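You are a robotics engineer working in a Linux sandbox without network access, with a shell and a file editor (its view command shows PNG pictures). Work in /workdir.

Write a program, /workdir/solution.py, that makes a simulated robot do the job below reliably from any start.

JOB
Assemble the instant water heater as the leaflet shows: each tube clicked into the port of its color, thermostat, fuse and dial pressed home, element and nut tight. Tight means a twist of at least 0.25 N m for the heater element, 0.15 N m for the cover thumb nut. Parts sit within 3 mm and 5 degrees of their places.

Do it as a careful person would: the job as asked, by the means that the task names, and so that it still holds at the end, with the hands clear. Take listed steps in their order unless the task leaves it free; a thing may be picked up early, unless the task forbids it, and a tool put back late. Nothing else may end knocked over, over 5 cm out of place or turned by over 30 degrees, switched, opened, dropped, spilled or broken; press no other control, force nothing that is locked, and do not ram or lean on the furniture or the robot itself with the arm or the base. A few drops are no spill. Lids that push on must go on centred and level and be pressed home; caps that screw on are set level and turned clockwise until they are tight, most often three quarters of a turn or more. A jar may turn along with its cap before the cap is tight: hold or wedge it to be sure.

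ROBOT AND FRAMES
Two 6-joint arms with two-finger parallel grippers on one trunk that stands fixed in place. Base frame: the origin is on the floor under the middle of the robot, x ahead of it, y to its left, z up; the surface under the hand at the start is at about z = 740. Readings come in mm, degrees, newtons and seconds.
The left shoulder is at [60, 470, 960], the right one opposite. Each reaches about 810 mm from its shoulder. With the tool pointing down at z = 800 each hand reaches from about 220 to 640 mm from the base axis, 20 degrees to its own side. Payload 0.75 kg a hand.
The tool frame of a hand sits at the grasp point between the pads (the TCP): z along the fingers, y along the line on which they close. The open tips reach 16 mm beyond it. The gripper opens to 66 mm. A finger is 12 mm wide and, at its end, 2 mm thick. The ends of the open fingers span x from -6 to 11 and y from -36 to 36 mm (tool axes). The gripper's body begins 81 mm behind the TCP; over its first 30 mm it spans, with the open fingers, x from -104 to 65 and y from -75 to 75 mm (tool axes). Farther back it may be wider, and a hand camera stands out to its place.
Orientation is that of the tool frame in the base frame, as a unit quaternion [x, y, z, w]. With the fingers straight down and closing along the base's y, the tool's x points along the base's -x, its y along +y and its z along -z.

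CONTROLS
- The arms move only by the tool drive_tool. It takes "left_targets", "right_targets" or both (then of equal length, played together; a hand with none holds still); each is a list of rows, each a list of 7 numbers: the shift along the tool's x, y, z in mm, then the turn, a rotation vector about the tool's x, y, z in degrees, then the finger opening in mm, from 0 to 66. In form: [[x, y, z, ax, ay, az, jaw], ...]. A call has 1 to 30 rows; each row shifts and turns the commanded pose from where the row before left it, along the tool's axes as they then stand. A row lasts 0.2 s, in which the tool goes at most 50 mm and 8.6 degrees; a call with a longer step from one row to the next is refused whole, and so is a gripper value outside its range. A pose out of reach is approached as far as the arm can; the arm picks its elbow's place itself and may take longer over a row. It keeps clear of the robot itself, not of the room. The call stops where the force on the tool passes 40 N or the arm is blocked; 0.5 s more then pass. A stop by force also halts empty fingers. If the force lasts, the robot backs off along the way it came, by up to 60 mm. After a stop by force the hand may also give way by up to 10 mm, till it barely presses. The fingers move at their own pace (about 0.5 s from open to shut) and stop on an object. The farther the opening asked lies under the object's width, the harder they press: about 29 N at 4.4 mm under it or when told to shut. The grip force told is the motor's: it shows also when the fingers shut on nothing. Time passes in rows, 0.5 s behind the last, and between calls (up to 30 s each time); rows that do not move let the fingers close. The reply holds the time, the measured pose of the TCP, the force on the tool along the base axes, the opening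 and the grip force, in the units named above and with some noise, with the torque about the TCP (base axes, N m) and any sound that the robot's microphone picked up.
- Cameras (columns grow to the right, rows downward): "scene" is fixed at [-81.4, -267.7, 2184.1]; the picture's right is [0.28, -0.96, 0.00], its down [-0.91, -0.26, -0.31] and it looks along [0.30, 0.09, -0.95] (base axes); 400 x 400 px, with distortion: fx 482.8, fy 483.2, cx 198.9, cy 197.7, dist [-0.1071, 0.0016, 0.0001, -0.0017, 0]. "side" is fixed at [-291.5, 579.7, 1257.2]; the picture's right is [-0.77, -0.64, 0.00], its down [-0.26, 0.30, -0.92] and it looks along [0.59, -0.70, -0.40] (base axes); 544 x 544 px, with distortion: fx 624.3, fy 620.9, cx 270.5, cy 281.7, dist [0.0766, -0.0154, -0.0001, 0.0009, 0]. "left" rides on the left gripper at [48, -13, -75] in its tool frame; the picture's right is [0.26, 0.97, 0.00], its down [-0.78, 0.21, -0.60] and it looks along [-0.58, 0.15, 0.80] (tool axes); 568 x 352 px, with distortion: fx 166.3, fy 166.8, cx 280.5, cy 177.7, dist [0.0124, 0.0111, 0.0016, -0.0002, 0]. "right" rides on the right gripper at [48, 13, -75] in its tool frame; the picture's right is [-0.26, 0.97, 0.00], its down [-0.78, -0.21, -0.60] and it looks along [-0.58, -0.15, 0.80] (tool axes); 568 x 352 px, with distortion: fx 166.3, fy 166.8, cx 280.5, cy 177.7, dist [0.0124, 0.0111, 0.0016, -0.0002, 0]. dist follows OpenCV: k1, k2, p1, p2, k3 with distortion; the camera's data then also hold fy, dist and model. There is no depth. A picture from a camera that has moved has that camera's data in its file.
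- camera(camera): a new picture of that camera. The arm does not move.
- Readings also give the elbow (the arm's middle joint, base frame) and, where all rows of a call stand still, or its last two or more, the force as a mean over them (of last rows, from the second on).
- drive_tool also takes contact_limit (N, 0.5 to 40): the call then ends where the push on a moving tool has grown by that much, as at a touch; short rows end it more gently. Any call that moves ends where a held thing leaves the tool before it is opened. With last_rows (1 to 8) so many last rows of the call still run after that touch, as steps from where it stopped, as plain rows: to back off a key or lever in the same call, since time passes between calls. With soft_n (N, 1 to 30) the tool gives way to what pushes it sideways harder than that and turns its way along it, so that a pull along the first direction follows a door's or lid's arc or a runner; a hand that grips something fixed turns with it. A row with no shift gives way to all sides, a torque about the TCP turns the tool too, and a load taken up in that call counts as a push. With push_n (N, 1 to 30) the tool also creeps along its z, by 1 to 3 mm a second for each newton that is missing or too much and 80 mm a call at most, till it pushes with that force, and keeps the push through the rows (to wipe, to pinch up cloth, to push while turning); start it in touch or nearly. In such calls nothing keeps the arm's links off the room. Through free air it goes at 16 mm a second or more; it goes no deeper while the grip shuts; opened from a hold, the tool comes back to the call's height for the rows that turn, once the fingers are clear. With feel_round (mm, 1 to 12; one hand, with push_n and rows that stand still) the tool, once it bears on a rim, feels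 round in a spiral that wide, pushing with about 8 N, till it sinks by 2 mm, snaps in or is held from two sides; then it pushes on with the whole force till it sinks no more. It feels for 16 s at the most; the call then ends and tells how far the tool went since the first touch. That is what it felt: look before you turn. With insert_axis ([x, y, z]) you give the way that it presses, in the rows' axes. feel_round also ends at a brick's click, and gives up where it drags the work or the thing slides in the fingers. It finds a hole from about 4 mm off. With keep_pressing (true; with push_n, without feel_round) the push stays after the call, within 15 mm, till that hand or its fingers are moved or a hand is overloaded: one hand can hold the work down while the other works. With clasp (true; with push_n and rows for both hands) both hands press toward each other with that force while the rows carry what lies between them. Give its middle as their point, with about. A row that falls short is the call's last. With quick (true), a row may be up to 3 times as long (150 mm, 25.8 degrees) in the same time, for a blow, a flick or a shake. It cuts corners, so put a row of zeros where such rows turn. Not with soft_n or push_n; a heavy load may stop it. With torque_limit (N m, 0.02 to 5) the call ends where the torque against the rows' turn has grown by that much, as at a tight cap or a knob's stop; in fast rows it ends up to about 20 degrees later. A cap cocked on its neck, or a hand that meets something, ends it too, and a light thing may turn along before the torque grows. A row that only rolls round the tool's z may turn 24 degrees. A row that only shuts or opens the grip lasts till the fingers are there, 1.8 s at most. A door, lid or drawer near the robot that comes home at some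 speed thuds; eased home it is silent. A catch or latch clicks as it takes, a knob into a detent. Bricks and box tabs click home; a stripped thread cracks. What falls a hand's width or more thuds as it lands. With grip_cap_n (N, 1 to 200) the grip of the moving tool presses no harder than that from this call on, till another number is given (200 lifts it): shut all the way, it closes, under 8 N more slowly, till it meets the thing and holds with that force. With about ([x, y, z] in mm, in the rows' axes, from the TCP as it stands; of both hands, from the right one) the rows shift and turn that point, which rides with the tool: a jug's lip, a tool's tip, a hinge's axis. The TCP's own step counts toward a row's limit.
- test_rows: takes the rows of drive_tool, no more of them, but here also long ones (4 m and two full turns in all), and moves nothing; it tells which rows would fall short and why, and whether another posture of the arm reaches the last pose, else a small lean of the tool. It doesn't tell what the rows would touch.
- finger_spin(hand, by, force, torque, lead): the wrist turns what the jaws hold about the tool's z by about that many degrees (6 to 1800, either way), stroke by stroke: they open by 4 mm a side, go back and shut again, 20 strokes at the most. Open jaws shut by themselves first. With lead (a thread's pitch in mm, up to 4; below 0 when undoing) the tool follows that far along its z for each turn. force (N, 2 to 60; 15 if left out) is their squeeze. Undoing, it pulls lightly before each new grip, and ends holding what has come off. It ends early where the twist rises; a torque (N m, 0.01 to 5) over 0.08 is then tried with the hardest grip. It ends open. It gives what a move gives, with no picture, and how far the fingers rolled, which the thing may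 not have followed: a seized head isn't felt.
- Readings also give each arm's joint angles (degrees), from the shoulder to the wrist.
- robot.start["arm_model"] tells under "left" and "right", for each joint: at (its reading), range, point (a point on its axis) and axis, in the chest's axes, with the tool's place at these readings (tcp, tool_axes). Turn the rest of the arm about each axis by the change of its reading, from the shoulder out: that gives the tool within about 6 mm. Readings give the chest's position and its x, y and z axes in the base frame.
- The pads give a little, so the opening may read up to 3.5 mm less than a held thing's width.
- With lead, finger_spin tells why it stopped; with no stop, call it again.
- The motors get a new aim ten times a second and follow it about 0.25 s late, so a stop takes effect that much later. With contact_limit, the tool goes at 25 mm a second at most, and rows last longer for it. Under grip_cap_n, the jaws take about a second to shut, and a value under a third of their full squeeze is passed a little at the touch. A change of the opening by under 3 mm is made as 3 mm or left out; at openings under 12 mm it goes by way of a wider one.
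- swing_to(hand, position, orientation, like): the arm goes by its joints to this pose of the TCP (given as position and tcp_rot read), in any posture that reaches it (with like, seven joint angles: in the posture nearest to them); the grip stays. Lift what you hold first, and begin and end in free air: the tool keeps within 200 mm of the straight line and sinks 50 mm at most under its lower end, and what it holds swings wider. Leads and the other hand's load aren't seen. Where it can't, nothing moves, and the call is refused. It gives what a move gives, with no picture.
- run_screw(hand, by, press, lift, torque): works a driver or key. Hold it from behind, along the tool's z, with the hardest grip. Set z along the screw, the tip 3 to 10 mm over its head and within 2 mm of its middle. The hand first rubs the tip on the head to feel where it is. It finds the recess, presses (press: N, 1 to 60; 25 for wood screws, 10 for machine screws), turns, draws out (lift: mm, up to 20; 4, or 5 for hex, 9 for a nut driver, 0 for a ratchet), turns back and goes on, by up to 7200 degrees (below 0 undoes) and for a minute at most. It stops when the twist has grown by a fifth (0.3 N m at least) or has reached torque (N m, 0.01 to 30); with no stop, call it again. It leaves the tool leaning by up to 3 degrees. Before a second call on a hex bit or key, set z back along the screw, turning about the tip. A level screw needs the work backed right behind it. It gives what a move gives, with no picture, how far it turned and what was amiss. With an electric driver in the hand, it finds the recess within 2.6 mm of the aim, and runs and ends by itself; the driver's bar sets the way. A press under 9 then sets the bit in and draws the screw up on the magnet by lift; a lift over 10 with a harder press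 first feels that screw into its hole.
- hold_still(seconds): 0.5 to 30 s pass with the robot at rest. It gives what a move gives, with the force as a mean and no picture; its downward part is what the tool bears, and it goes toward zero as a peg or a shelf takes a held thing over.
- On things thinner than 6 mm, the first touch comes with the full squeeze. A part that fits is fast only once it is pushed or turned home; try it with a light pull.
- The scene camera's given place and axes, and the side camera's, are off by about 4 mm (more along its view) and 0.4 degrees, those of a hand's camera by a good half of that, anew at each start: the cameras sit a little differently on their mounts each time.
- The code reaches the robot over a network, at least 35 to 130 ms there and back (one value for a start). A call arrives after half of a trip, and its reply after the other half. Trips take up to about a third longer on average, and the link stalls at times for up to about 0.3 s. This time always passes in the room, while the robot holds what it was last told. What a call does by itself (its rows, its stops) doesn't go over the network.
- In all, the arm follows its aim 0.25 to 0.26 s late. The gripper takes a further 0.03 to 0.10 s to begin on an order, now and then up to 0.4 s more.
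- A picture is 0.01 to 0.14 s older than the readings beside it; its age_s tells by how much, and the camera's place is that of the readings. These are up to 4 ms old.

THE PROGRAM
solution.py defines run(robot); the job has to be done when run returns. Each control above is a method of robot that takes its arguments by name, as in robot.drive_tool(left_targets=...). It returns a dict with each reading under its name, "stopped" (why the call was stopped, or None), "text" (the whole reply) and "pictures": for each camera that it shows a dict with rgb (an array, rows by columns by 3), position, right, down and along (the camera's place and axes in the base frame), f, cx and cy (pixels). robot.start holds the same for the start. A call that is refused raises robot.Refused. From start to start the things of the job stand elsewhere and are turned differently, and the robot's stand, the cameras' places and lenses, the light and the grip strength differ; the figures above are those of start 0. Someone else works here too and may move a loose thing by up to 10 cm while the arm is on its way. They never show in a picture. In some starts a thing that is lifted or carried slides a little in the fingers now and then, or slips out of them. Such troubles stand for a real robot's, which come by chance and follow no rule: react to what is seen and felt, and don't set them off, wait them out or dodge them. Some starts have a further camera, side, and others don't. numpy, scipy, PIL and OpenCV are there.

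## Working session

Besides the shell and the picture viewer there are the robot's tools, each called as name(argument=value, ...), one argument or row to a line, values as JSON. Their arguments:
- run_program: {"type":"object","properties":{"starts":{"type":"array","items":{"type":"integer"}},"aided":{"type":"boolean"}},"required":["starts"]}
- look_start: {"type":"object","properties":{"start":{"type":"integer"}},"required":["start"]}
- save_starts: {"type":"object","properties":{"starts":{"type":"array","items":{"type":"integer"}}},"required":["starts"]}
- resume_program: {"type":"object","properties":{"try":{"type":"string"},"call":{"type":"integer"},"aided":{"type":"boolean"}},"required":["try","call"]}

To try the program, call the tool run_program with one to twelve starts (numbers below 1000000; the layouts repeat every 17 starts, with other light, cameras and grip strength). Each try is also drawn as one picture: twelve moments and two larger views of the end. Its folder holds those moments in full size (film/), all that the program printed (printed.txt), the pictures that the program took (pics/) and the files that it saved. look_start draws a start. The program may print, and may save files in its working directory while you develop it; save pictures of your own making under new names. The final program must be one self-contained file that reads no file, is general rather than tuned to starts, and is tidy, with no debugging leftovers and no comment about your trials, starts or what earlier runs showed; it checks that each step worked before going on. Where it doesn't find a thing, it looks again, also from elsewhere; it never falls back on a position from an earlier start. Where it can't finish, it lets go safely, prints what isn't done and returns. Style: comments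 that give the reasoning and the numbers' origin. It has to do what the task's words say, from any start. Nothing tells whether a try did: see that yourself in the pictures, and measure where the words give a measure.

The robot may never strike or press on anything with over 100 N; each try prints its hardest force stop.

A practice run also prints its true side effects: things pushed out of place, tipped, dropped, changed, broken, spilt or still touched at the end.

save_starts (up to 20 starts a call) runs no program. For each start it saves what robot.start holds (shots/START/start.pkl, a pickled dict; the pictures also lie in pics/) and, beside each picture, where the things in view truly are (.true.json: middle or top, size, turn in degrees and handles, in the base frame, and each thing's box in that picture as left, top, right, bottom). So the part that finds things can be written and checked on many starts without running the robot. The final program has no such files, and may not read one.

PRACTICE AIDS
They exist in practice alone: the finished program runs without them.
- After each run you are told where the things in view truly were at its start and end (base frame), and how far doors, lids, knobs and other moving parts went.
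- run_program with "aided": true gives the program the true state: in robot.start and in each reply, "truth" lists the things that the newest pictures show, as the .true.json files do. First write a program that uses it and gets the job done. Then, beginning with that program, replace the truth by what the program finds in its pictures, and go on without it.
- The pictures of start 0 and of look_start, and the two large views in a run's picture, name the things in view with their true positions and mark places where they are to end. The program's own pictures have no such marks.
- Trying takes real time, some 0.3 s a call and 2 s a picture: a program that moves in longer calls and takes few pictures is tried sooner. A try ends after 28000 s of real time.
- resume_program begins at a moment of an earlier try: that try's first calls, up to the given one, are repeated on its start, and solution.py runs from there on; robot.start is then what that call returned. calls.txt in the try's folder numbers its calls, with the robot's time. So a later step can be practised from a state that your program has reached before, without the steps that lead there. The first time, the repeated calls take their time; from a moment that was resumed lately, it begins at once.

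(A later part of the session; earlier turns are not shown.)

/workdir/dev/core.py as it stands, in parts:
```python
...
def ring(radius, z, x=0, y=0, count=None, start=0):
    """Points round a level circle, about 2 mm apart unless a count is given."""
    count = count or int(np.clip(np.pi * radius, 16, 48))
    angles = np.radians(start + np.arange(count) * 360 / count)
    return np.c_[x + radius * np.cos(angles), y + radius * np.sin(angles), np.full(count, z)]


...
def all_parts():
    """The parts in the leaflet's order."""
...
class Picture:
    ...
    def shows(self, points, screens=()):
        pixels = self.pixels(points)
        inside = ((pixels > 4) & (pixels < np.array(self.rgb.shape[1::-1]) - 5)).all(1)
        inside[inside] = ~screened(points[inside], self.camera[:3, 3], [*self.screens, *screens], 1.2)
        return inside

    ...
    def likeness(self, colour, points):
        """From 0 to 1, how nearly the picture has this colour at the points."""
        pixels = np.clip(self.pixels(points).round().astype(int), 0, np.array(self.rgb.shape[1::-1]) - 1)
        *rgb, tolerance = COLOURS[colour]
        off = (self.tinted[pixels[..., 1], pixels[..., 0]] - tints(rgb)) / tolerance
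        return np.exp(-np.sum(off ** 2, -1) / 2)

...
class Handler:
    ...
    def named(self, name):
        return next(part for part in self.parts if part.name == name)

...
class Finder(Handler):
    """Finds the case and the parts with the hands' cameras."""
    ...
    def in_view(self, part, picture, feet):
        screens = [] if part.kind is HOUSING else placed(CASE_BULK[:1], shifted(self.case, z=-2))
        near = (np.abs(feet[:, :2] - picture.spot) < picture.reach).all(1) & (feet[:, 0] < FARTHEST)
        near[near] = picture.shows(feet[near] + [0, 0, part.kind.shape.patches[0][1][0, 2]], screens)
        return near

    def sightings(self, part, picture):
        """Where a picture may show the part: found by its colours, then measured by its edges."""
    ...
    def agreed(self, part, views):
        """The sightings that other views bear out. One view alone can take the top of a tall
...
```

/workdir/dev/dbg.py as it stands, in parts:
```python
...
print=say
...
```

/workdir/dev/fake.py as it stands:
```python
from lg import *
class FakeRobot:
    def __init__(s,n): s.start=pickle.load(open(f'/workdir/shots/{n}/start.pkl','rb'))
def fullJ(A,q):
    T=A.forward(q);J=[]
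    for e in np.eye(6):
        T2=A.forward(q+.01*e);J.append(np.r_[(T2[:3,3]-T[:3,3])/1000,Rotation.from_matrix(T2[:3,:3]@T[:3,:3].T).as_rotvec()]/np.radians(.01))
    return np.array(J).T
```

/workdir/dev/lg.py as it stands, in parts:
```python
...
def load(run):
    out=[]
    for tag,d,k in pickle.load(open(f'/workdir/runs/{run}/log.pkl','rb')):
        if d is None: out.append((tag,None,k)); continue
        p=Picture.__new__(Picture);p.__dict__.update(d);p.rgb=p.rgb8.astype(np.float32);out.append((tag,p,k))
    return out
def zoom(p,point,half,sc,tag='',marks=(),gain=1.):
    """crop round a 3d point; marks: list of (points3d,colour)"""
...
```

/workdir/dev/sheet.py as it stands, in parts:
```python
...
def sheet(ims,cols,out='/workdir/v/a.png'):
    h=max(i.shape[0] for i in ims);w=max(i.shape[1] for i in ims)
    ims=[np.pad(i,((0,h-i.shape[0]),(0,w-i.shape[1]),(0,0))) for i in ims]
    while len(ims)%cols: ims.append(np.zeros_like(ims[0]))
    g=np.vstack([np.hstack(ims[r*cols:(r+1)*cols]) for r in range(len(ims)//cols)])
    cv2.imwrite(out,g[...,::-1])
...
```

```bash
cd /workdir && cat dev/say.sh dev/vw.py dev/lg.py dev/lq.py dev/ed.py; dev/say.sh 025 260
```

```text
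#!/bin/bash
for d in /workdir/runs/$1_start*; do echo "$(basename $d): $(cut -c1-${2:-150} $d/say.txt | sed 's/(the readings are.*//;s/the commanded pose.*//;s/; the comm.*//' | tr '\n' ' ' | tr -s ' ')"; done
from fake import *
KN={p.name:p.kind for p in all_parts()}
def view(run,sel=None,half=90,sc=2.1,cols=4,out='/workdir/v/a.png',marks=True):
    ims=[]
    for i,(tag,p,k) in enumerate(load(run)):
        if p is None or (sel and not sel(i,tag,k)): continue
        mk=[];scr=[]
        if k.get('place') is not None and k.get('name'):
            sh=KN[k['name']].shape;mk.append((drawn(p,sh,k['place']),(0,255,0)));scr=placed(sh.solids,k['place'])
        if k.get('case') is not None: mk.append((drawn(p,CASE,k['case'],scr),(255,0,255)))
        ims.append(zoom(p,carry(p.tool,[0,0,22]),half,sc,f"{i} {tag} {k.get('name')}"[:34],mk if marks else (),1.2))
    sheet(ims,cols,out)
if __name__=='__main__': view(sys.argv[1])
import pickle,sys,numpy as np,cv2
sys.path.insert(0,'/workdir/dev')
from core import *
from sheet import *
np.set_printoptions(suppress=True,linewidth=200,precision=2)
def load(run):
    out=[]
    for tag,d,k in pickle.load(open(f'/workdir/runs/{run}/log.pkl','rb')):
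        if d is None: out.append((tag,None,k)); continue
        p=Picture.__new__(Picture);p.__dict__.update(d);p.rgb=p.rgb8.astype(np.float32);out.append((tag,p,k))
    return out
def zoom(p,point,half,sc,tag='',marks=(),gain=1.):
    """crop round a 3d point; marks: list of (points3d,colour)"""
    c=p.pixels(np.array(point,float)) if len(point)==3 else np.array(point,float)
    M=np.array([[sc,0,half*sc-c[0]*sc],[0,sc,half*sc-c[1]*sc]],float)
    im=cv2.warpAffine(np.clip(p.rgb*gain,0,255).astype('uint8'),M,(int(2*half*sc),)*2,flags=cv2.INTER_CUBIC)
    for P,col in marks:
        if len(P)==0: continue
        for u in p.pixels(P)@M[:,:2].T+M[:,2]:
            if np.all(abs(u)<1e4): cv2.circle(im,tuple((u*16).astype(int).tolist()),12,col,-1,cv2.LINE_AA,4)
    cv2.putText(im,tag,(4,16),0,0.5,(255,0,255),2);return im
def drawn(p,shape,place,screens=()):
    e=shape.outline(carry(inverse(place),p.camera[:3,3]));P=carry(place,e[:,:3]);return P[p.shows(P,screens)]
def plan(p,place,z,x0,x1,y0,y1,k=6):
    X,Y=np.meshgrid(np.arange(x0*k,x1*k)/k,np.arange(y1*k,y0*k,-1)/k)
    u=p.pixels(carry(place,np.stack([X,Y,0*X+z],-1))).astype(np.float32)
    return np.clip(cv2.remap(p.rgb,u,None,cv2.INTER_CUBIC),0,255).astype('uint8')
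from fake import *
import sys
L=load(sys.argv[1]);t0,t1=float(sys.argv[2]),float(sys.argv[3]);t=0
for i,(tag,p,k) in enumerate(L):
    if tag in('stroke','trial'): continue
    if p is None: t=k['t']
    if not t0<=t<=t1: continue
    if p is not None: print(i,'PIC',tag,k.get('name'));continue
    print(i,'%.0f'%t,k['side'][0],tag[:6].ljust(6),k['q'].round(1),'a-q',(k['aim']-k['q']).round(1),carry(k['tool'],PINCH).round(1),'%.0f'%k['open'],'Fz%.0f'%k['F'][2],k['text'][:40])
def sub(f,a,b,n=1):
    f='/workdir/src/'+f if '/' not in f else f
    s=open(f).read();assert a in s,(f,a);open(f,'w').write(s.replace(a,b) if n==0 else s.replace(a,b,n))
def between(f,a,b,new):
    f='/workdir/src/'+f if '/' not in f else f
    s=open(f).read();i=s.index(a);j=s.index(b,i) if b else len(s);open(f,'w').write(s[:i]+new+s[j:])
025_start1: gas:l0+0.0 ! 195 stopped in row 11 (left hand): the held thing left the tool; Trouble: stopped in row 11 (left hand): the held thing left the tool; t 195 ['install', 'fetch', 'take', 'pick', 'slide', 'follow', 'send'] ele:l6+0.6 ! 524 stopped in row 6 (left hand): the held thing left the tool; Trouble: stopped in row 6 (left hand): the held thing left the tool; t 524 ['rest_cover', 'set_down', 'approach', 'travel', 'move', 'travel', 'follow', 'send'] the:r0+c Trouble: the fuse is not seen in its seat. t 973 -+++++uuu ['install', 'see_seated'] Trouble: the fingers shut to 21 mm on the fuse. t 1007 ['hand_over', 'take', 'pick'] Trouble: the fuse is not where it was seen. t 1025 ['hand_over', 'take', 'pick', 'straddle', 'ss', 'see_standing'] ! 1052 stopped in row 3 (right hand): the force on the tool passed its limit at 40 N Trouble: stopped in row 3 (right hand): the force on the tool passed its limit at 40 N t 1052 ['hand_over', 'take', 'pick', 'straddle',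 'lower', 'dip', 'send'] Trouble: the fuse is not where it was seen. t 1081 ['hand_over', 'take', 'pick', 'straddle', 'ss', 'see_standing'] ! 1082 stopped in row 1 (right hand): the force on the tool passed its limit at 54 N Trouble: stopped in row 1 (right hand): the force on the tool passed its limit at 54 N t 1082 ['recover', 'draw_back', 'send'] Trouble: the fuse is not where it was seen. t 1124 ['hand_over', 'take', 'pick', 'straddle', 'ss', 'see_standing'] Trouble: the fuse is not where it was seen. t 1151 ['hand_over', 'take', 'pick', 'straddle', 'ss', 'see_standing'] Trouble: the fuse is not where it was seen. t 1168 ['hand_over', 'take', 'pick', 'straddle', 'ss', 'see_standing'] Not done: fuse, collet for the blue port, collet for the white port, collet for the red port, cover, thumb nut, dial, blue tube, white tube, red tube 
025_start10: Trouble: the cover is not where it was seen. t 144 ['rest_cover', 'take', 'pick', 'straddle', 'ss', 'see_standing'] gas:r0+-0.1 ele:r6+1.1 the:r0+c ! 1037 heard: pop, thud Trouble: the fuse is not seen in its seat. t 1044 ++++++uuu ['install', 'press_from_above', 'see_seated'] Trouble: the fuse is not where it was seen. t 1071 ['install', 'fetch', 'take', 'pick', 'straddle', 'ss', 'see_standing'] Trouble: the fuse is not where it was seen. t 1122 ['hand_over', 'take', 'pick', 'straddle', 'ss', 'see_standing'] Trouble: the fuse is not where it was seen. t 1173 ['hand_over', 'take', 'pick', 'straddle', 'ss', 'see_standing'] Trouble: the fuse is not where it was seen. t 1199 ['hand_over', 'take', 'pick', 'straddle', 'ss', 'see_standing'] Trouble: the fuse is not where it was seen. t 1250 ['hand_over', 'take', 'pick', 'straddle', 'ss', 'see_standing'] Trouble: the cover cannot be found. t 1355 ['recover', 'find'] Trouble: the cover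 cannot be found. t 1474 ['recover', 'find'] Trouble: the cover cannot be found. t 1589 ['recover', 'find'] Trouble: the cover cannot be found. t 1704 ['recover', 'find'] Not done: fuse, collet for the blue port, collet for the white port, collet for the red port, cover, thumb nut, dial, blue tube, white tube, red tube 
025_start13: gas:l0+0.1 ele:l9+0.7 Trouble: the cover is not where it was seen. t 507 ['rest_cover', 'take', 'pick', 'straddle', 'ss', 'see_standing'] the:r0+c fus:r0+c ! 946 stopped in row 6 (right hand): the held thing left the tool; col:r0+-0.4 ! 1039 stopped in row 6 (right hand): the force on the tool passed its limit at 40 N col:r0+0.9 col:r0+-0.2 cov:r0+-0.0 ! 1216 stopped in row 5 (right hand): the force on the tool passed its limit at 40 N Trouble: stopped in row 5 (right hand): the force on the tool passed its limit at 40 N t 1216 ['install', 'insert', 'approach', 'travel', 'move', 'travel', 'follow', 'send'] Trouble: the thumb nut is not seen in its seat. t 1278 ?-+uuu ['install', 'see_seated'] Trouble: the thumb nut is not where it was seen. t 1287 ['install', 'fetch', 'take', 'pick', 'straddle', 'ss', 'see_standing'] Trouble: the thumb nut does not go into its seat. t 1438 ------ ['install', 'insert'] Trouble: the thumb nut does not go into its seat. t 1593 ------ ['install', 'insert'] Trouble: the thumb nut does not go into its seat. t 1725 ---?-??-??- ['install', 'insert'] Trouble: the thumb nut is not seen in its seat. t 1797 ??-??+uuu ['install', 'see_seated'] Trouble: the thumb nut is not where it was seen. t 1806 ['install', 'fetch', 'take', 'pick', 'straddle', 'ss', 'see_standing'] Not done: thumb nut, dial, blue tube, white tube, red tube 
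025_start14: Trouble: the thumb nut cannot be found. t 186 ['find'] gas:r0+-0.1 ele:r12+0.9 the:r0+c ! 1163 stopped in row 9 (right hand): the held thing left the tool; Trouble: stopped in row 9 (right hand): the held thing left the tool; t 1163 +++++ ['install', 'insert', 'si', 'slide_in', 'circle', 'send'] fus:r0--+c col:r0+-1.0 col:r0+-0.7 col:r0+-0.2 cov:r0+0.3 ! 1618 stopped in row 5 (right hand): the force on the tool passed its limit at 40 N Trouble: stopped in row 5 (right hand): the force on the tool passed its limit at 40 N t 1618 ['install', 'insert', 'approach', 'travel', 'move', 'travel', 'follow', 'send'] Trouble: the thumb nut is not seen in its seat. t 1661 ?+uuu ['install', 'see_seated'] Trouble: the thumb nut is not where it was seen. t 1670 ['install', 'fetch', 'take', 'pick', 'straddle', 'ss', 'see_standing'] Trouble: the thumb nut is not where it was seen. t 1733 ['install', 'fetch', 'take', 'pick', 'straddle', 'ss', 'see_standing'] Trouble: the thumb nut cannot be found. t 1822 ['recover', 'find'] Trouble: the thumb nut cannot be found. t 1923 ['recover', 'find'] Trouble: the thumb nut cannot be found. t 2023 ['recover', 'find'] ! 2087 stopped in row 8 (right hand): the force on the tool passed its limit at 47 N Trouble: stopped in row 8 (right hand): the force on the tool passed its limit at 47 N t 2087 ['install', 'fetch', 'take', 'pick', 'straddle', 'travel', 'move', 'travel', 'follow', 'send'] Not done: thumb nut, dial, blue tube, white tube, red tube 
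025_start15: Trouble: the thumb nut cannot be found. t 182 ['find'] Trouble: the thumb nut cannot be found. t 370 ['find'] Trouble: the gasket is not seen in its seat. t 687 +uuu ['install', 'see_seated'] Trouble: the gasket is not where it was seen. t 708 ['install', 'fetch', 'take', 'pick', 'straddle', 'ss', 'see_standing'] gas:r0-+0.0 ele:r6+0.9 the:r0+c fus:r0+c col:r0+0.1 col:r0+0.2 col:r0+0.9 cov:r0-+-0.3 ! 1661 stopped in row 5 (right hand): the force on the tool passed its limit at 40 N Trouble: stopped in row 5 (right hand): the force on the tool passed its limit at 40 N t 1661 ['install', 'insert', 'approach', 'travel', 'move', 'travel', 'follow', 'send'] Trouble: the thumb nut is not seen in its seat. t 1702 ??+uuu ['install', 'see_seated'] Trouble: the thumb nut is not where it was seen. t 1712 ['install', 'fetch', 'take', 'pick', 'straddle', 'ss', 'see_standing'] Trouble: the thumb nut cannot be found. t 1798 ['recover', 'find'] Trouble: the thumb nut cannot be found. t 1877 ['recover', 'find'] Trouble: the thumb nut cannot be found. t 1970 ['recover', 'find'] Trouble: the thumb nut cannot be found. t 2059 ['recover', 'find'] Trouble: the thumb nut cannot be found. t 2148 ['recover', 'find'] Not done: thumb nut, dial, blue tube, white tube, red tube 
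025_start16: Trouble: the gasket is not seen in its seat. t 210 +uuu ['install', 'see_seated'] gas:r0+-0.0 ele:l12+0.5 the:r0+c fus:r0-+c col:r0+0.8 ! 1021 stopped in row 6 (right hand): the force on the tool passed its limit at 40 N col:r0+0.5 col:r0+-0.1 cov:r0-+0.0 Trouble: the thumb nut is not where it was seen. t 1199 ['install', 'fetch', 'take', 'pick', 'straddle', 'ss', 'see_standing'] ! 1249 stopped in row 9 (right hand): the force on the tool passed its limit at 55 N Trouble: stopped in row 9 (right hand): the force on the tool passed its limit at 55 N t 1249 ['install', 'fetch', 'take', 'pick', 'straddle', 'travel', 'move', 'travel', 'follow', 'send'] ! 1261 stopped in row 9 (right hand): the force on the tool passed its limit at 53 N Trouble: stopped in row 9 (right hand): the force on the tool passed its limit at 53 N t 1261 ['install', 'fetch', 'take', 'pick', 'straddle', 'travel', 'move', 'travel', 'follow', 'send'] ! 1273 stopped in row 9 (right hand): the force on the tool passed its limit at 57 N Trouble: stopped in row 9 (right hand): the force on the tool passed its limit at 57 N t 1273 ['install', 'fetch', 'take', 'pick', 'straddle', 'travel', 'move', 'travel', 'follow', 'send'] Trouble: the thumb nut is not where it was seen. t 1328 ['install', 'fetch', 'take', 'pick', 'straddle', 'ss', 'see_standing'] ! 1393 stopped in row 5 (right hand): the force on the tool passed its limit at 40 N Trouble: stopped in row 5 (right hand): the force on the tool passed its limit at 40 N t 1393 ['install', 'insert', 'approach', 'travel', 'move', 'travel', 'follow', 'send'] Trouble: the thumb nut is not seen in its seat. t 1434 +uuu ['install', 'see_seated'] Trouble: nothing was felt under the hand. t 1458 ['install', 'fetch', 'take', 'pick', 'straddle', 'touch_down']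 Not done: thumb nut, dial, blue tube, white tube, red tube 
025_start2: gas:r0+-0.0 Trouble: the element is not where it was seen. t 334 ['install', 'fetch', 'take', 'pick', 'straddle', 'ss', 'see_standing'] Trouble: the case is not where it was seen. t 659 + ['install', 'see_seated', 'sc', 'see_case'] Trouble: the element is not where it was seen. t 682 ['install', 'screw', 'straddle', 'ss', 'see_standing'] Trouble: the element cannot be found. t 765 ['recover', 'find'] Trouble: the element and the cover and the thumb nut cannot be found. t 870 ['recover', 'find'] Trouble: the element cannot be found. t 960 ['recover', 'find'] Trouble: the element cannot be found. t 1046 ['recover', 'find'] Trouble: the element cannot be found. t 1132 ['recover', 'find'] Not done: element, thermostat, fuse, collet for the red port, collet for the white port, collet for the blue port, cover, thumb nut, dial, red tube, white tube, blue tube 
025_start4: Trouble: the gasket is not seen in its seat. t 203 +uuu ['install', 'see_seated'] gas:r0+0.2 ele:l15+-0.3 the:r0+c fus:r0++c col:r12+0.1 ! 1096 stopped in row 6 (right hand): the force on the tool passed its limit at 40 N col:r9+-0.2 col:r6+-0.6 cov:r0+0.4 thu:r0+0.3 dia:r0+c blu:r21+c whi:r15+c red:r12+c 
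025_start6: gas:r0+0.2 ele:r15+0.6 the:r0---+c Trouble: the fuse is not where it was seen. t 807 ['hand_over', 'take', 'pick', 'straddle', 'ss', 'see_standing'] fus:r0+c ! 1031 stopped in row 6 (right hand): the force on the tool passed its limit at 40 N col:r0+0.6 col:r0+0.3 col:r0+-0.1 cov:r0+0.1 Trouble: the thumb nut is not where it was seen. t 1282 ['install', 'fetch', 'take', 'pick', 'straddle', 'ss', 'see_standing'] Trouble: the thumb nut is not where it was seen. t 1331 ['install', 'fetch', 'take', 'pick', 'straddle', 'ss', 'see_standing'] Trouble: the thumb nut is not where it was seen. t 1380 ['install', 'fetch', 'take', 'pick', 'straddle', 'ss', 'see_standing'] Trouble: the thumb nut cannot be found. t 1462 ['recover', 'find'] ! 1525 stopped in row 5 (right hand): the force on the tool passed its limit at 40 N Trouble: stopped in row 5 (right hand): the force on the tool passed its limit at 40 N t 1525 ['install', 'insert', 'approach', 'travel', 'move', 'travel', 'follow', 'send'] ! 1531 stopped in row 5 (right hand): the force on the tool passed its limit at 40 N Trouble: stopped in row 5 (right hand): the force on the tool passed its limit at 40 N t 1531 ['install', 'insert', 'approach', 'travel', 'move', 'travel', 'follow', 'send'] Trouble: the case is not where it was seen. t 1541 ? ['install', 'insert', 'approach', 'sc', 'see_case'] Trouble: the thumb nut does not go into its seat. t 1678 ?-??-??-??-??-??- ['install', 'insert'] Not done: thumb nut, dial, red tube, white tube, blue tube ! 1703 stopped in row 5 (right hand): the force on the tool passed its limit at 40 N Trouble: stopped in row 5 (right hand): the force on the tool passed its limit at 40 N 
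025_start9: gas:r0+0.3 Trouble: the element is not where it was seen. t 313 ['install', 'fetch', 'take', 'pick', 'straddle', 'ss', 'see_standing'] Trouble: the element is not where it was seen. t 351 ['install', 'fetch', 'take', 'pick', 'straddle', 'ss', 'see_standing'] ele:r12+0.6 the:r0+c fus:r0+c col:r0+0.8 ! 1066 stopped in row 4 (right hand): the force on the tool passed its limit at 40 N col:r0+0.3 ! 1146 stopped in row 6 (right hand): the force on the tool passed its limit at 40 N col:r0+1.3 cov:r0+0.1 ! 1246 stopped in row 4 (right hand): the force on the tool passed its limit at 40 N Trouble: stopped in row 4 (right hand): the force on the tool passed its limit at 40 N t 1246 ['install', 'insert', 'approach', 'travel', 'move', 'travel', 'follow', 'send'] Trouble: the thumb nut is not seen in its seat. t 1284 +uuu ['install', 'see_seated'] Trouble: the thumb nut is not where it was seen. t 1294 ['install', 'fetch', 'take', 'pick', 'straddle', 'ss', 'see_standing'] Trouble: the thumb nut cannot be found. t 1372 ['recover', 'find'] Trouble: the thumb nut cannot be found. t 1454 ['recover', 'find'] Trouble: the thumb nut cannot be found. t 1540 ['recover', 'find'] Trouble: the thumb nut cannot be found. t 1622 ['recover', 'find'] Trouble: the thumb nut is not where it was seen. t 1697 ['install', 'fetch', 'take', 'pick', 'straddle', 'ss', 'see_standing'] Not done: thumb nut, dial, red tube, white tube, blue tube 
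```

```bash
cd /workdir/dev && cat > t1.py <<'E'
from vw import *
for r in ['025_start6','025_start9','025_start13','025_start14','025_start15','025_start16','025_start4']:
    L=load(r)
    print(r)
    last=None
    for i,(tag,p,k) in enumerate(L):
        if tag=='find' and 'thumb nut' in k['found']:
            print('  find',i,len(k['sought']),k['found']['thumb nut'][0][:3,3].round(0),round(k['found']['thumb nut'][1],2),'case',k['case'][:3,3].round(0))
        if tag in('standing','lost') and k['name']=='thumb nut': print('  ',tag,i,k['place'][:3,3].round(0))
E
python3 t1.py | cut -c1-150 | head -90; python3 - <<'E'
import json,glob
for s in [6,9,13,14,15,16,4]:
    f=sorted(glob.glob(f'/workdir/shots/{s}/pics/*scene*.true.json'))
    d=json.load(open(f[0]))
    d=d if isinstance(d,list) else d.get('things',d)
    print(s,[(t['name'],[round(v) for v in t['centre']]) for t in d if 'nut' in t['name'] or 'collet' in t['name']])
E
```

```text
025_start6
  find 36 13 [ 450. -257.  744.] 0.37 case [ 452. -140.  880.]
  find 39 13 [ 450. -257.  744.] 0.37 case [ 452. -140.  880.]
  find 41 13 [ 450. -257.  744.] 0.37 case [ 452. -140.  880.]
   lost 734 [ 450. -257.  744.]
  find 753 1 [ 439. -256.  744.] 0.35 case [ 452. -140.  880.]
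   lost 756 [ 439. -256.  744.]
  find 775 1 [ 443. -253.  744.] 0.36 case [ 452. -140.  880.]
   lost 778 [ 443. -253.  744.]
  find 834 5 [ 408. -167.  880.] 0.38 case [ 452. -140.  880.]
   standing 838 [ 409. -160.  880.]
   standing 847 [ 409. -160.  880.]
025_start9
  find 32 13 [ 456. -111.  880.] 0.38 case [ 435. -142.  880.]
   standing 694 [ 457. -104.  880.]
   standing 703 [459. -99. 880.]
   lost 736 [ 433. -159.  931.]
  find 915 1 [411. -30. 744.] 0.34 case [ 436. -141.  880.]
   lost 919 [411. -30. 744.]
025_start13
  find 35 13 [411. -95. 880.] 0.36 case [364. -84. 880.]
   standing 649 [411. -90. 880.]
   standing 657 [411. -90. 880.]
   lost 702 [342. -90. 930.]
  find 714 1 [ 347. -314.  744.] 0.61 case [363. -86. 880.]
   standing 717 [ 347. -312.  744.]
   standing 723 [ 347. -313.  745.]
   lost 1040 [348. -83. 936.]
025_start14
  find 83 13 [ 452. -125.  880.] 0.38 case [ 408. -106.  880.]
   standing 882 [ 454. -117.  880.]
   standing 889 [ 454. -117.  880.]
   lost 922 [ 384. -106.  934.]
  find 947 1 [367.  -7. 880.] 0.35 case [ 406. -105.  880.]
   lost 951 [367.  -7. 880.]
  find 1100 1 [ 346. -184.  744.] 0.33 case [ 406. -105.  880.]
025_start15
  find 32 13 [ 442. -193.  880.] 0.39 case [ 461. -139.  880.]
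  find 83 13 [ 442. -192.  880.] 0.37 case [ 460. -140.  880.]
  find 134 13 [ 442. -192.  880.] 0.35 case [ 460. -140.  880.]
  find 137 13 [ 442. -192.  880.] 0.35 case [ 460. -140.  880.]
   standing 854 [ 442. -183.  880.]
   standing 863 [ 443. -183.  879.]
   lost 902 [ 458. -122.  934.]
025_start16
  find 39 13 [ 440. -176.  744.] 0.34 case [377. -86. 880.]
   lost 686 [ 440. -176.  744.]
  find 705 1 [ 405. -179.  744.] 0.34 case [375. -85. 880.]
  find 740 5 [415. -60. 880.] 0.34 case [375. -85. 880.]
   lost 743 [415. -60. 880.]
  find 764 1 [422. -75. 880.] 0.33 case [375. -85. 880.]
   standing 767 [423. -75. 880.]
   standing 773 [423. -75. 880.]
   standing 808 [353. -99. 933.]
025_start4
  find 32 13 [ 325. -280.  744.] 0.68 case [435. -62. 880.]
  find 35 13 [ 325. -280.  744.] 0.68 case [435. -62. 880.]
   standing 707 [ 325. -279.  744.]
   standing 714 [ 325. -279.  744.]
   standing 739 [416. -77. 935.]
   standing 742 [416. -77. 935.]
6 [('port collet', [394, -357, 751]), ('port collet', [396, -427, 751]), ('port collet', [397, -497, 751]), ('cover thumb nut', [314, -379, 750])]
9 [('port collet', [401, -363, 751]), ('port collet', [399, -433, 751]), ('port collet', [397, -503, 751]), ('cover thumb nut', [320, -381, 750])]
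13 [('port collet', [422, -287, 751]), ('port collet', [423, -357, 751]), ('port collet', [424, -427, 751]), ('cover thumb nut', [342, -308, 750])]
14 [('port collet', [412, -371, 751]), ('port collet', [412, -441, 751]), ('port collet', [412, -511, 751]), ('cover thumb nut', [332, -391, 750])]
15 [('port collet', [407, -371, 751]), ('port collet', [406, -441, 751]), ('port collet', [405, -511, 751]), ('cover thumb nut', [327, -390, 750])]
16 [('port collet', [405, -353, 751]), ('port collet', [408, -423, 751]), ('port collet', [411, -493, 751]), ('cover thumb nut', [326, -376, 750])]
4 [('port collet', [401, -258, 751]), ('port collet', [405, -328, 751]), ('port collet', [409, -398, 751]), ('cover thumb nut', [322, -282, 750])]
```

```bash
cd /workdir/dev && cat > t2.py <<'E'
from vw import *
T={6:(314,-379),9:(320,-381),13:(342,-308),14:(332,-391),15:(327,-390),16:(326,-376),4:(322,-282)}
ims=[]
for s,xy in T.items():
    L=load(f'025_start{s}')
    F=[(i,p,k) for i,(tag,p,k) in enumerate(L) if tag=='find'][:4]
    for i,p,k in F:
        P=np.array([[*xy,755.]])
        lk=p.likeness('charcoal',ring(8.5,755,*xy,8)).mean()
        ims.append(zoom(p,P[0],28,4,f"{s} {i} {p.shows(P)[0]} {lk:.2f}",[(ring(12.5,755,*xy),(0,255,0))]))
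sheet(ims,8,'/workdir/v/a.png')
E
python3 t2.py
```

```text
(no output)
```

View /workdir/v/a.png

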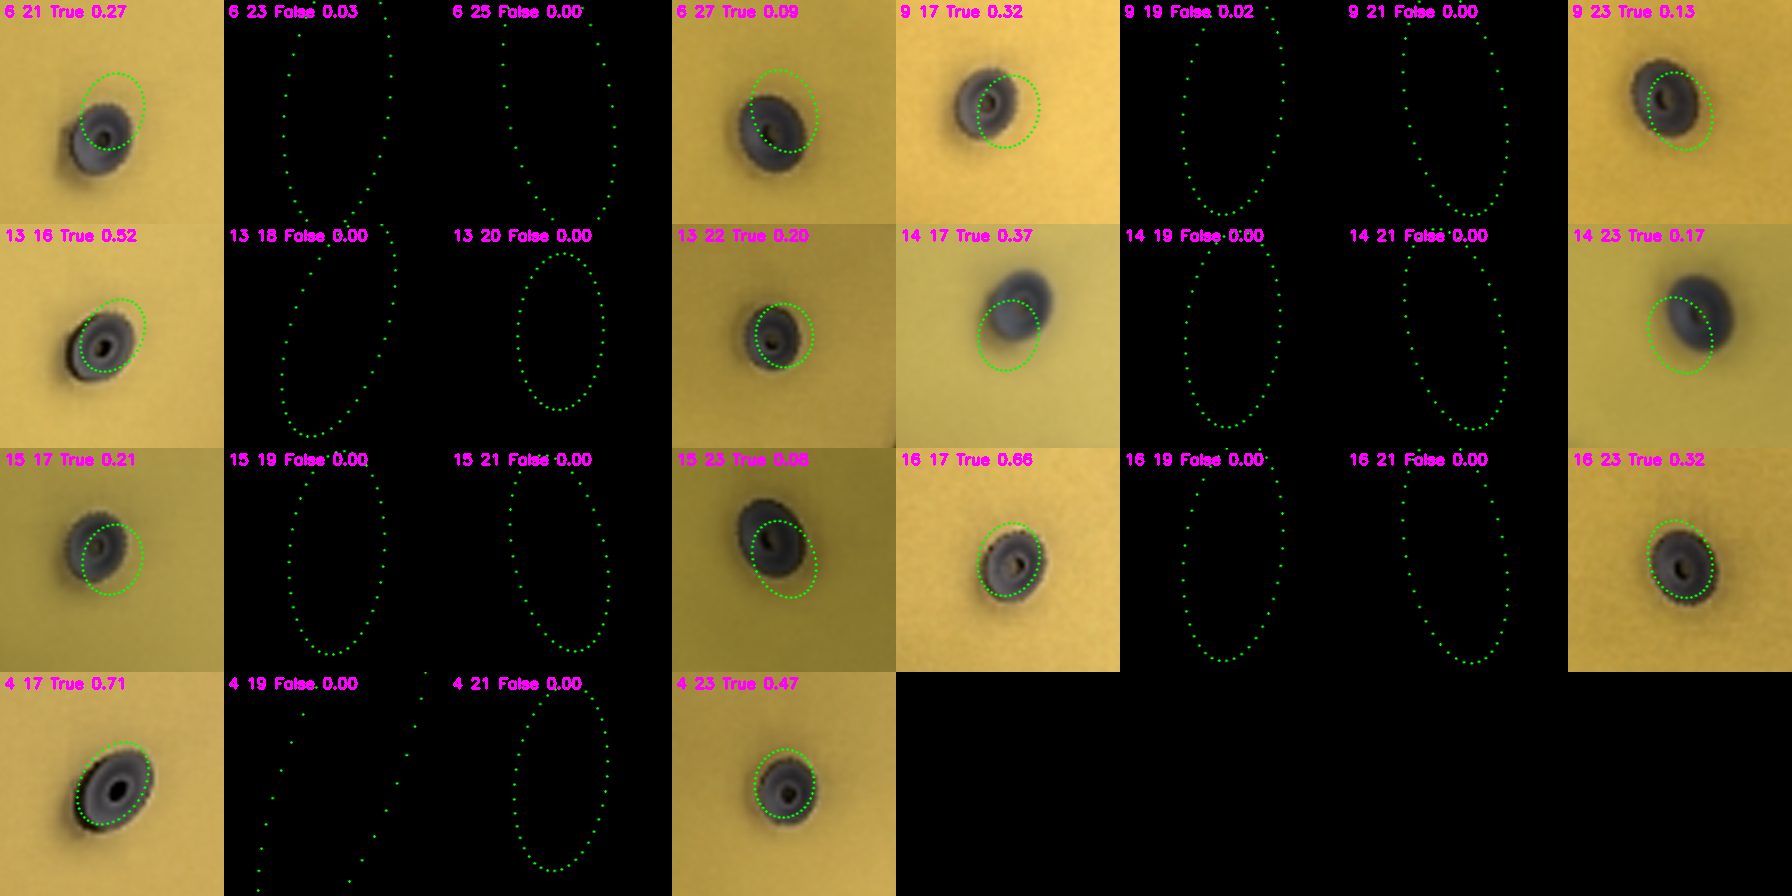

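```bash
cd /workdir/dev && cat fake.py | head -40; cat > t3.py <<'E'
from vw import *
T={6:(314,-379),9:(320,-381),13:(342,-308),14:(332,-391),15:(327,-390),16:(326,-376),4:(322,-282)}
for s,xy in T.items():
    L=load(f'025_start{s}')
    F=[(i,p,k) for i,(tag,p,k) in enumerate(L) if tag=='find'][:8]
    H=Finder.__new__(Finder);H.parts=all_parts();H.case=F[0][2]['case'];H.part=None
    nut=H.named('thumb nut');views={}
    for i,p,k in F:
        views[p]=H.sightings(nut,p)
        print(s,i,p.spot,[(round(x.score,2),*x.place[:3,3].round().astype(int).tolist()) for x in views[p][:4]], H.in_view(nut,p,np.array([[*xy,744.]])))
    print('   agreed',sorted({(round(x.score,2),*x.place[:3,3].round().astype(int).tolist()) for x in H.agreed(nut,views)})[::-1][:4])
E
python3 t3.py | sed 's/np.float64//g' | cut -c1-200
```

```text
from lg import *
class FakeRobot:
    def __init__(s,n): s.start=pickle.load(open(f'/workdir/shots/{n}/start.pkl','rb'))
def fullJ(A,q):
    T=A.forward(q);J=[]
    for e in np.eye(6):
        T2=A.forward(q+.01*e);J.append(np.r_[(T2[:3,3]-T[:3,3])/1000,Rotation.from_matrix(T2[:3,:3]@T[:3,:3].T).as_rotvec()]/np.radians(.01))
    return np.array(J).T
6 21 [ 330. -450.] [((0.89), 323, -384, 744), ((0.49), 404, -502, 744), ((0.22), 228, -610, 744), ((0.22), 224, -630, 744)] [ True]
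6 23 [ 480. -450.] [((0.4), 451, -257, 744), ((0.17), 466, -254, 744), ((0.39), 509, -344, 744), ((0.18), 488, -240, 744)] [False]
6 25 [ 480. -300.] [((0.35), 412, -168, 880), ((0.4), 450, -257, 744), ((0.55), 402, -430, 744), ((0.24), 539, -214, 744)] [False]
6 27 [ 330. -300.] [((0.53), 405, -502, 744), ((0.33), 227, -137, 744), ((0.5), 439, -256, 744), ((0.33), 202, -137, 744)] [ True]
6 30 [330. 150.] [((0.33), 194, 43, 744), ((0.41), 460, -41, 880), ((0.43), 491, -34, 744), ((0.26), 197, -11, 744)] [False]
6 32 [480. 150.] [((0.34), 580, 117, 744), ((0.34), 564, 110, 744), ((0.38), 569, 85, 744), ((0.22), 448, -26, 744)] [False]
6 34 [480. 300.] [((0.49), 547, 188, 744), ((0.36), 620, 131, 744), ((0.3), 565, 182, 744), ((0.32), 621, 177, 744)] [False]
6 36 [330. 300.] [((0.39), 207, 106, 744), ((0.38), 216, 119, 744), ((0.35), 196, 92, 744), ((0.37), 233, 292, 744)] [False]
   agreed [((0.37), 450, -257, 744), ((0.36), 402, -172, 880), ((0.29), 404, -502, 744)]
9 17 [ 330. -450.] [((0.92), 316, -390, 744), ((0.57), 391, -512, 744), ((0.39), 430, -243, 744), ((0.23), 213, -615, 744)] [ True]
9 19 [ 480. -450.] [((0.38), 638, -543, 744), ((0.36), 488, -248, 744), ((0.53), 636, -474, 744), ((0.44), 635, -508, 744)] [False]
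9 21 [ 480. -300.] [((0.53), 529, -187, 744), ((0.48), 456, -111, 880), ((0.45), 516, -204, 744), ((0.3), 413, -224, 744)] [False]
9 23 [ 330. -300.] [((0.34), 215, -138, 744), ((0.45), 405, -222, 744), ((0.47), 445, -113, 880), ((0.44), 393, -506, 744)] [ True]
9 26 [330. 150.] [((0.52), 371, -46, 744), ((0.21), 174, 61, 833), ((0.43), 418, -40, 744), ((0.44), 530, 200, 744)] [False]
9 28 [480. 150.] [((0.44), 560, 136, 744), ((0.41), 380, -53, 744), ((0.34), 455, -55, 744), ((0.35), 438, -46, 744)] [False]
9 30 [480. 300.] [((0.39), 521, 172, 744), ((0.3), 599, 151, 744), ((0.36), 521, 150, 744), ((0.27), 469, 500, 744)] [False]
9 32 [330. 300.] [((0.34), 221, 133, 744), ((0.41), 461, 495, 744), ((0.29), 220, 113, 744), ((0.23), 220, 98, 744)] [False]
   agreed [((0.38), 456, -111, 880), ((0.37), 371, -46, 744), ((0.3), 405, -222, 744), ((0.29), 391, -512, 744)]
13 16 [ 330. -450.] [((0.92), 346, -311, 744), ((0.24), 222, -591, 744), ((0.29), 219, -606, 744), ((0.25), 220, -510, 744)] [ True]
13 18 [ 480. -450.] [((0.39), 629, -586, 744), ((0.39), 531, -497, 744), ((0.38), 515, -496, 744), ((0.33), 498, -496, 744)] [False]
13 20 [ 480. -300.] [((0.52), 411, -95, 880), ((0.42), 426, -108, 880), ((0.29), 400, -192, 744), ((0.5), 425, -431, 744)] [False]
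13 22 [ 330. -300.] [((0.37), 220, -135, 744), ((0.27), 394, -192, 744), ((0.34), 196, -135, 744), ((0.31), 322, -182, 744)] [ True]
13 26 [330. 150.] [((0.44), 419, -3, 880), ((0.43), 346, 24, 744), ((0.3), 368, 21, 744), ((0.31), 222, 37, 744)] [False]
13 28 [480. 150.] [((0.41), 542, 192, 744), ((0.34), 340, 25, 744), ((0.17), 526, 165, 744), ((0.21), 401, 14, 744)] [False]
13 30 [480. 300.] [((0.2), 527, 177, 744), ((0.0), 522, 132, 744), ((0.0), 522, 150, 744), ((0.31), 556, 190, 744)] [False]
13 32 [330. 300.] [((0.35), 222, 132, 744), ((0.28), 233, 271, 744), ((0.25), 222, 103, 744), ((0.28), 225, 298, 744)] [False]
   agreed [((0.31), 346, 24, 744), ((0.29), 542, 192, 744), ((0.22), 400, -192, 744), ((0.22), 379, -189, 744)]
14 17 [ 330. -450.] [((0.88), 323, -385, 744), ((0.58), 405, -503, 744), ((0.25), 213, -608, 744), ((0.21), 212, -570, 744)] [ True]
14 19 [ 480. -450.] [((0.33), 517, -349, 744), ((0.27), 541, -565, 744), ((0.29), 515, -565, 744), ((0.17), 629, -596, 744)] [False]
14 21 [ 480. -300.] [((0.43), 453, -123, 880), ((0.42), 486, -92, 744), ((0.41), 479, -125, 744), ((0.44), 471, -147, 744)] [False]
14 23 [ 330. -300.] [((0.39), 448, -136, 880), ((0.33), 203, -134, 744), ((0.38), 378, -204, 744), ((0.53), 404, -505, 744)] [ True]
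14 26 [330. 150.] [((0.41), 467, -30, 880), ((0.31), 403, -21, 880), ((0.39), 489, 164, 744), ((0.39), 374, -28, 880)] [False]
14 28 [480. 150.] [((0.28), 477, -19, 744), ((0.31), 485, 158, 744), ((0.35), 425, -30, 880), ((0.26), 385, -55, 880)] [False]
14 30 [480. 300.] [((0.37), 483, 155, 744), ((0.39), 490, 138, 744), ((0.33), 496, 156, 744), ((0.19), 518, 119, 744)] [False]
14 32 [330. 300.] [((0.44), 492, 151, 744), ((0.39), 483, 140, 744), ((0.31), 431, 510, 744), ((0.34), 511, 158, 744)] [False]
   agreed [((0.34), 490, 138, 744), ((0.33), 483, 155, 744), ((0.33), 453, -123, 880), ((0.32), 405, -503, 744)]
15 17 [ 330. -450.] [((0.86), 321, -397, 744), ((0.6), 397, -518, 744), ((0.28), 211, -605, 744), ((0.51), 400, -449, 744)] [ True]
15 19 [ 480. -450.] [((0.23), 494, -247, 744), ((0.19), 481, -242, 744), ((0.39), 505, -373, 744), ((0.16), 523, -245, 744)] [False]
15 21 [ 480. -300.] [((0.62), 398, -448, 744), ((0.35), 538, -227, 744), ((0.52), 442, -193, 880), ((0.27), 398, -193, 744)] [False]
15 23 [ 330. -300.] [((0.36), 216, -135, 744), ((0.34), 193, -134, 744), ((0.4), 394, -204, 744), ((0.46), 440, -193, 880)] [ True]
15 26 [330. 150.] [((0.45), 519, 128, 744), ((0.29), 509, 101, 744), ((0.33), 409, -55, 880), ((0.36), 454, -47, 744)] [False]
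15 28 [480. 150.] [((0.48), 509, 115, 744), ((0.27), 435, -35, 744), ((0.14), 522, 67, 744), ((0.4), 517, 129, 744)] [False]
15 30 [480. 300.] [((0.41), 505, 116, 744), ((0.37), 544, 194, 744), ((0.22), 487, 104, 744), ((0.38), 552, 186, 744)] [False]
15 32 [330. 300.] [((0.37), 206, 113, 744), ((0.48), 521, 119, 744), ((0.34), 501, 102, 744), ((0.43), 224, 284, 744)] [False]
   agreed [((0.4), 509, 115, 744), ((0.39), 442, -193, 880), ((0.38), 517, 129, 744), ((0.37), 509, 115, 744)]
16 17 [ 330. -450.] [((0.89), 329, -374, 744), ((0.27), 223, -604, 744), ((0.26), 224, -511, 744), ((0.26), 222, -543, 744)] [ True]
16 19 [ 480. -450.] [((0.4), 521, -550, 744), ((0.39), 634, -610, 744), ((0.42), 528, -327, 744), ((0.42), 537, -548, 744)] [False]
16 21 [ 480. -300.] [((0.58), 413, -486, 744), ((0.37), 437, -177, 744), ((0.33), 415, -181, 744), ((0.35), 400, -184, 744)] [False]
16 23 [ 330. -300.] [((0.36), 218, -132, 744), ((0.32), 403, -182, 744), ((0.28), 199, -133, 744), ((0.4), 346, -192, 744)] [ True]
16 26 [330. 150.] [((0.45), 512, 152, 744), ((0.43), 419, -46, 880), ((0.33), 404, 23, 744), ((0.35), 408, 10, 880)] [False]
16 28 [480. 150.] [((0.56), 435, -6, 744), ((0.39), 439, -24, 744), ((0.41), 502, 162, 744), ((0.44), 445, -54, 744)] [False]
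16 30 [480. 300.] [((0.41), 505, 159, 744), ((0.25), 526, 112, 744), ((0.37), 525, 172, 744), ((0.37), 505, 175, 744)] [False]
16 32 [330. 300.] [((0.46), 514, 168, 744), ((0.32), 454, 505, 744), ((0.26), 219, 134, 744), ((0.23), 216, 117, 744)] [False]
   agreed [((0.39), 502, 162, 744), ((0.37), 502, 162, 744), ((0.36), 502, 162, 744), ((0.33), 440, -176, 744)]
4 17 [ 330. -450.] [((0.91), 324, -279, 744), ((0.22), 227, -592, 744), ((0.27), 223, -606, 744), ((0.22), 222, -501, 744)] [ True]
4 19 [ 480. -450.] [((0.33), 637, -608, 744), ((0.28), 631, -506, 744), ((0.26), 513, -456, 744), ((0.31), 518, -438, 744)] [False]
4 21 [ 480. -300.] [((0.26), 497, -145, 744), ((0.32), 442, -176, 744), ((0.2), 477, -157, 744), ((0.23), 457, -168, 744)] [False]
4 23 [ 330. -300.] [((0.79), 325, -280, 744), ((0.39), 216, -132, 744), ((0.4), 432, -177, 744), ((0.25), 199, -133, 744)] [ True]
4 26 [330. 150.] [((0.49), 435, 41, 880), ((0.49), 469, -18, 880), ((0.51), 359, 10, 744), ((0.45), 400, 38, 744)] [False]
4 28 [480. 150.] [((0.51), 466, 31, 744), ((0.42), 485, 8, 744), ((0.35), 529, 236, 744), ((0.27), 380, -35, 880)] [False]
4 30 [480. 300.] [((0.46), 533, 227, 744), ((0.38), 533, 211, 744), ((0.39), 544, 212, 744), ((0.34), 552, 198, 744)] [False]
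4 32 [330. 300.] [((0.41), 543, 211, 744), ((0.22), 215, 129, 744), ((0.18), 223, 292, 744), ((0.19), 215, 111, 744)] [False]
   agreed [((0.68), 325, -280, 744), ((0.34), 529, 209, 744), ((0.29), 432, -177, 744), ((0.26), 529, 209, 744)]
```

```bash
cd /workdir/dev && cat fd2.py ov.py | head -60; python3 - <<'E'
import json,glob
f=sorted(glob.glob(f'/workdir/shots/9/pics/*scene*.true.json'))
d=json.load(open(f[0]))
d=d if isinstance(d,list) else d.get('things',d)
for t in d: print({k:v for k,v in t.items() if k in('name','centre','size','yaw')})
E
ls /workdir/runs/025_start9 /workdir/runs/025_start9/pics | head -20; du -sh /workdir/runs; df -h /workdir | tail -1
```

```text
from ov import *
import collections,time
for n in (2,4,6,9,10,13,14):
    H=Finder(FakeRobot(n));P=[];c=Part('case',HOUSING,(0,0),0,0,0);t0=time.time()
    for _,j,t,p,k0 in overs([n]):
        if t=='over': p.spot,p.reach=carry(p.tool,[0,0,p.tool[2,3]-TRAY])[:2],210;P.append(p)
        else: p.spot,p.reach=np.mean(SPOTS,0),500;out=' '.join('%.2f/%.0f'%(s.score,apart(s.place,k0['case'])) for s in sorted(H.sightings(c,p),key=lambda s:-s.score)[:3])+' |'
    H.case=k0['case']
    H.allot({part:{p:H.sightings(part,p) for p in P} for part in H.parts},0.25)
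    for part,Q in zip(H.parts,k0['places']):
        if part.place is None: out+=f' {part.name[:3]} --';continue
        d=min(apart(part.place,Q) for q,Q in zip(H.parts,k0['places']) if q.kind is part.kind and q.colour==part.colour)
        out+=f' {part.name[:3]} {part.score:.2f}/{d:.0f}'
    print(n,out,round(time.time()-t0))
for n in (0,1,3,5,7,8,11,12,15,16):
    H=Finder(FakeRobot(n))
    for sp in np.array(SPOTS,float):
        arm=H.right if sp[1]<75 else H.left
        for lean in (0, 8, -8, 16, -16, 24, -24, 32, -32, 40):
            axes = tool_axes(heading(sp - arm.shoulder[:2]), lean)
            tool = pose(axes, (*sp, TRAY) + axes[:, 2] * (VIEW_HEIGHT - TRAY) / axes[2, 2])
            if arm.reaches(tool, bend=24): break
        if n==0: print(sp,lean,arm.joints_for(tool).round(),end=';')
    print(n,H.right.shoulder,end='')
from vw import *
def overs(starts=(2,4,6,9,10,13,14),run='024'):
    for n in starts:
        L=load(f'{run}_start{n}');k0=[k for t,p,k in L if t=='scene'][0]
        for j,(t,p,k) in enumerate([x for x in L if x[0] in('over','scene')][:8]):
            yield n,j,t,p,k0
def hsv(p):
    rgb=cv2.GaussianBlur(p.rgb,(0,0),0.6);hi,lo=rgb.max(2),rgb.min(2)
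    pale=rgb[(hi-lo<0.2*hi)&(hi>np.percentile(hi,60))]
    white=np.median(pale,0)
    return cv2.cvtColor((rgb/white).astype(np.float32),cv2.COLOR_RGB2HSV),white
{'name': 'instant heater case', 'centre': [435.0, -135.0, 839.0], 'size': [174.0, 134.0, 199.0], 'yaw': -29.0}
{'name': 'heater gasket', 'centre': [358.0, 210.0, 748.0], 'size': [42.0, 42.0, 8.0], 'yaw': -88.0}
{'name': 'port collet', 'centre': [401.0, -363.0, 751.0], 'size': [20.0, 19.0, 14.0], 'yaw': -91.0}
{'name': 'port collet', 'centre': [399.0, -433.0, 751.0], 'size': [20.0, 19.0, 14.0], 'yaw': -91.0}
{'name': 'port collet', 'centre': [397.0, -503.0, 751.0], 'size': [20.0, 19.0, 14.0], 'yaw': -91.0}
{'name': 'wiring cover', 'centre': [550.0, 145.0, 768.0], 'size': [162.0, 86.0, 49.0], 'yaw': -88.0}
{'name': 'heater element', 'centre': [367.0, 70.0, 790.0], 'size': [44.0, 44.0, 86.0], 'yaw': -88.0}
{'name': 'thermostat', 'centre': [365.0, 140.0, 766.0], 'size': [30.0, 22.0, 45.0], 'yaw': -88.0}
{'name': 'thermal fuse', 'centre': [433.0, 212.0, 752.0], 'size': [16.0, 16.0, 16.0], 'yaw': -88.0}
{'name': 'cover thumb nut', 'centre': [320.0, -381.0, 750.0], 'size': [25.0, 24.0, 12.0], 'yaw': -91.0}
{'name': 'thermostat dial', 'centre': [318.0, -481.0, 751.0], 'size': [30.0, 30.0, 14.0], 'yaw': -91.0}
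{'name': 'blue inlet tube', 'centre': [501.0, -365.0, 794.0], 'size': [14.0, 14.0, 100.0], 'yaw': -91.0}
{'name': 'white vent tube', 'centre': [499.0, -435.0, 794.0], 'size': [14.0, 14.0, 100.0], 'yaw': -91.0}
{'name': 'red outlet tube', 'centre': [497.0, -505.0, 794.0], 'size': [14.0, 14.0, 100.0], 'yaw': -91.0}
{'name': 'heater tray', 'centre': [465.0, 143.0, 778.0], 'size': [250.0, 330.0, 76.0], 'yaw': -88.0}
{'name': 'tube tray', 'centre': [419.0, -433.0, 757.0], 'size': [250.0, 330.0, 34.0], 'yaw': -91.0}
/workdir/runs/025_start9:
calls.txt
film
film.png
log.pkl
pics
printed.txt
say.txt
solution.py

/workdir/runs/025_start9/pics:
000_left.json
000_left.png
000_right.json
000_right.png
000_scene.json
000_scene.png
000_side.json
000_side.png
007_scene.json
2.6G	/workdir/runs
/dev/vda        252G  4.5G   77G   6% /
```

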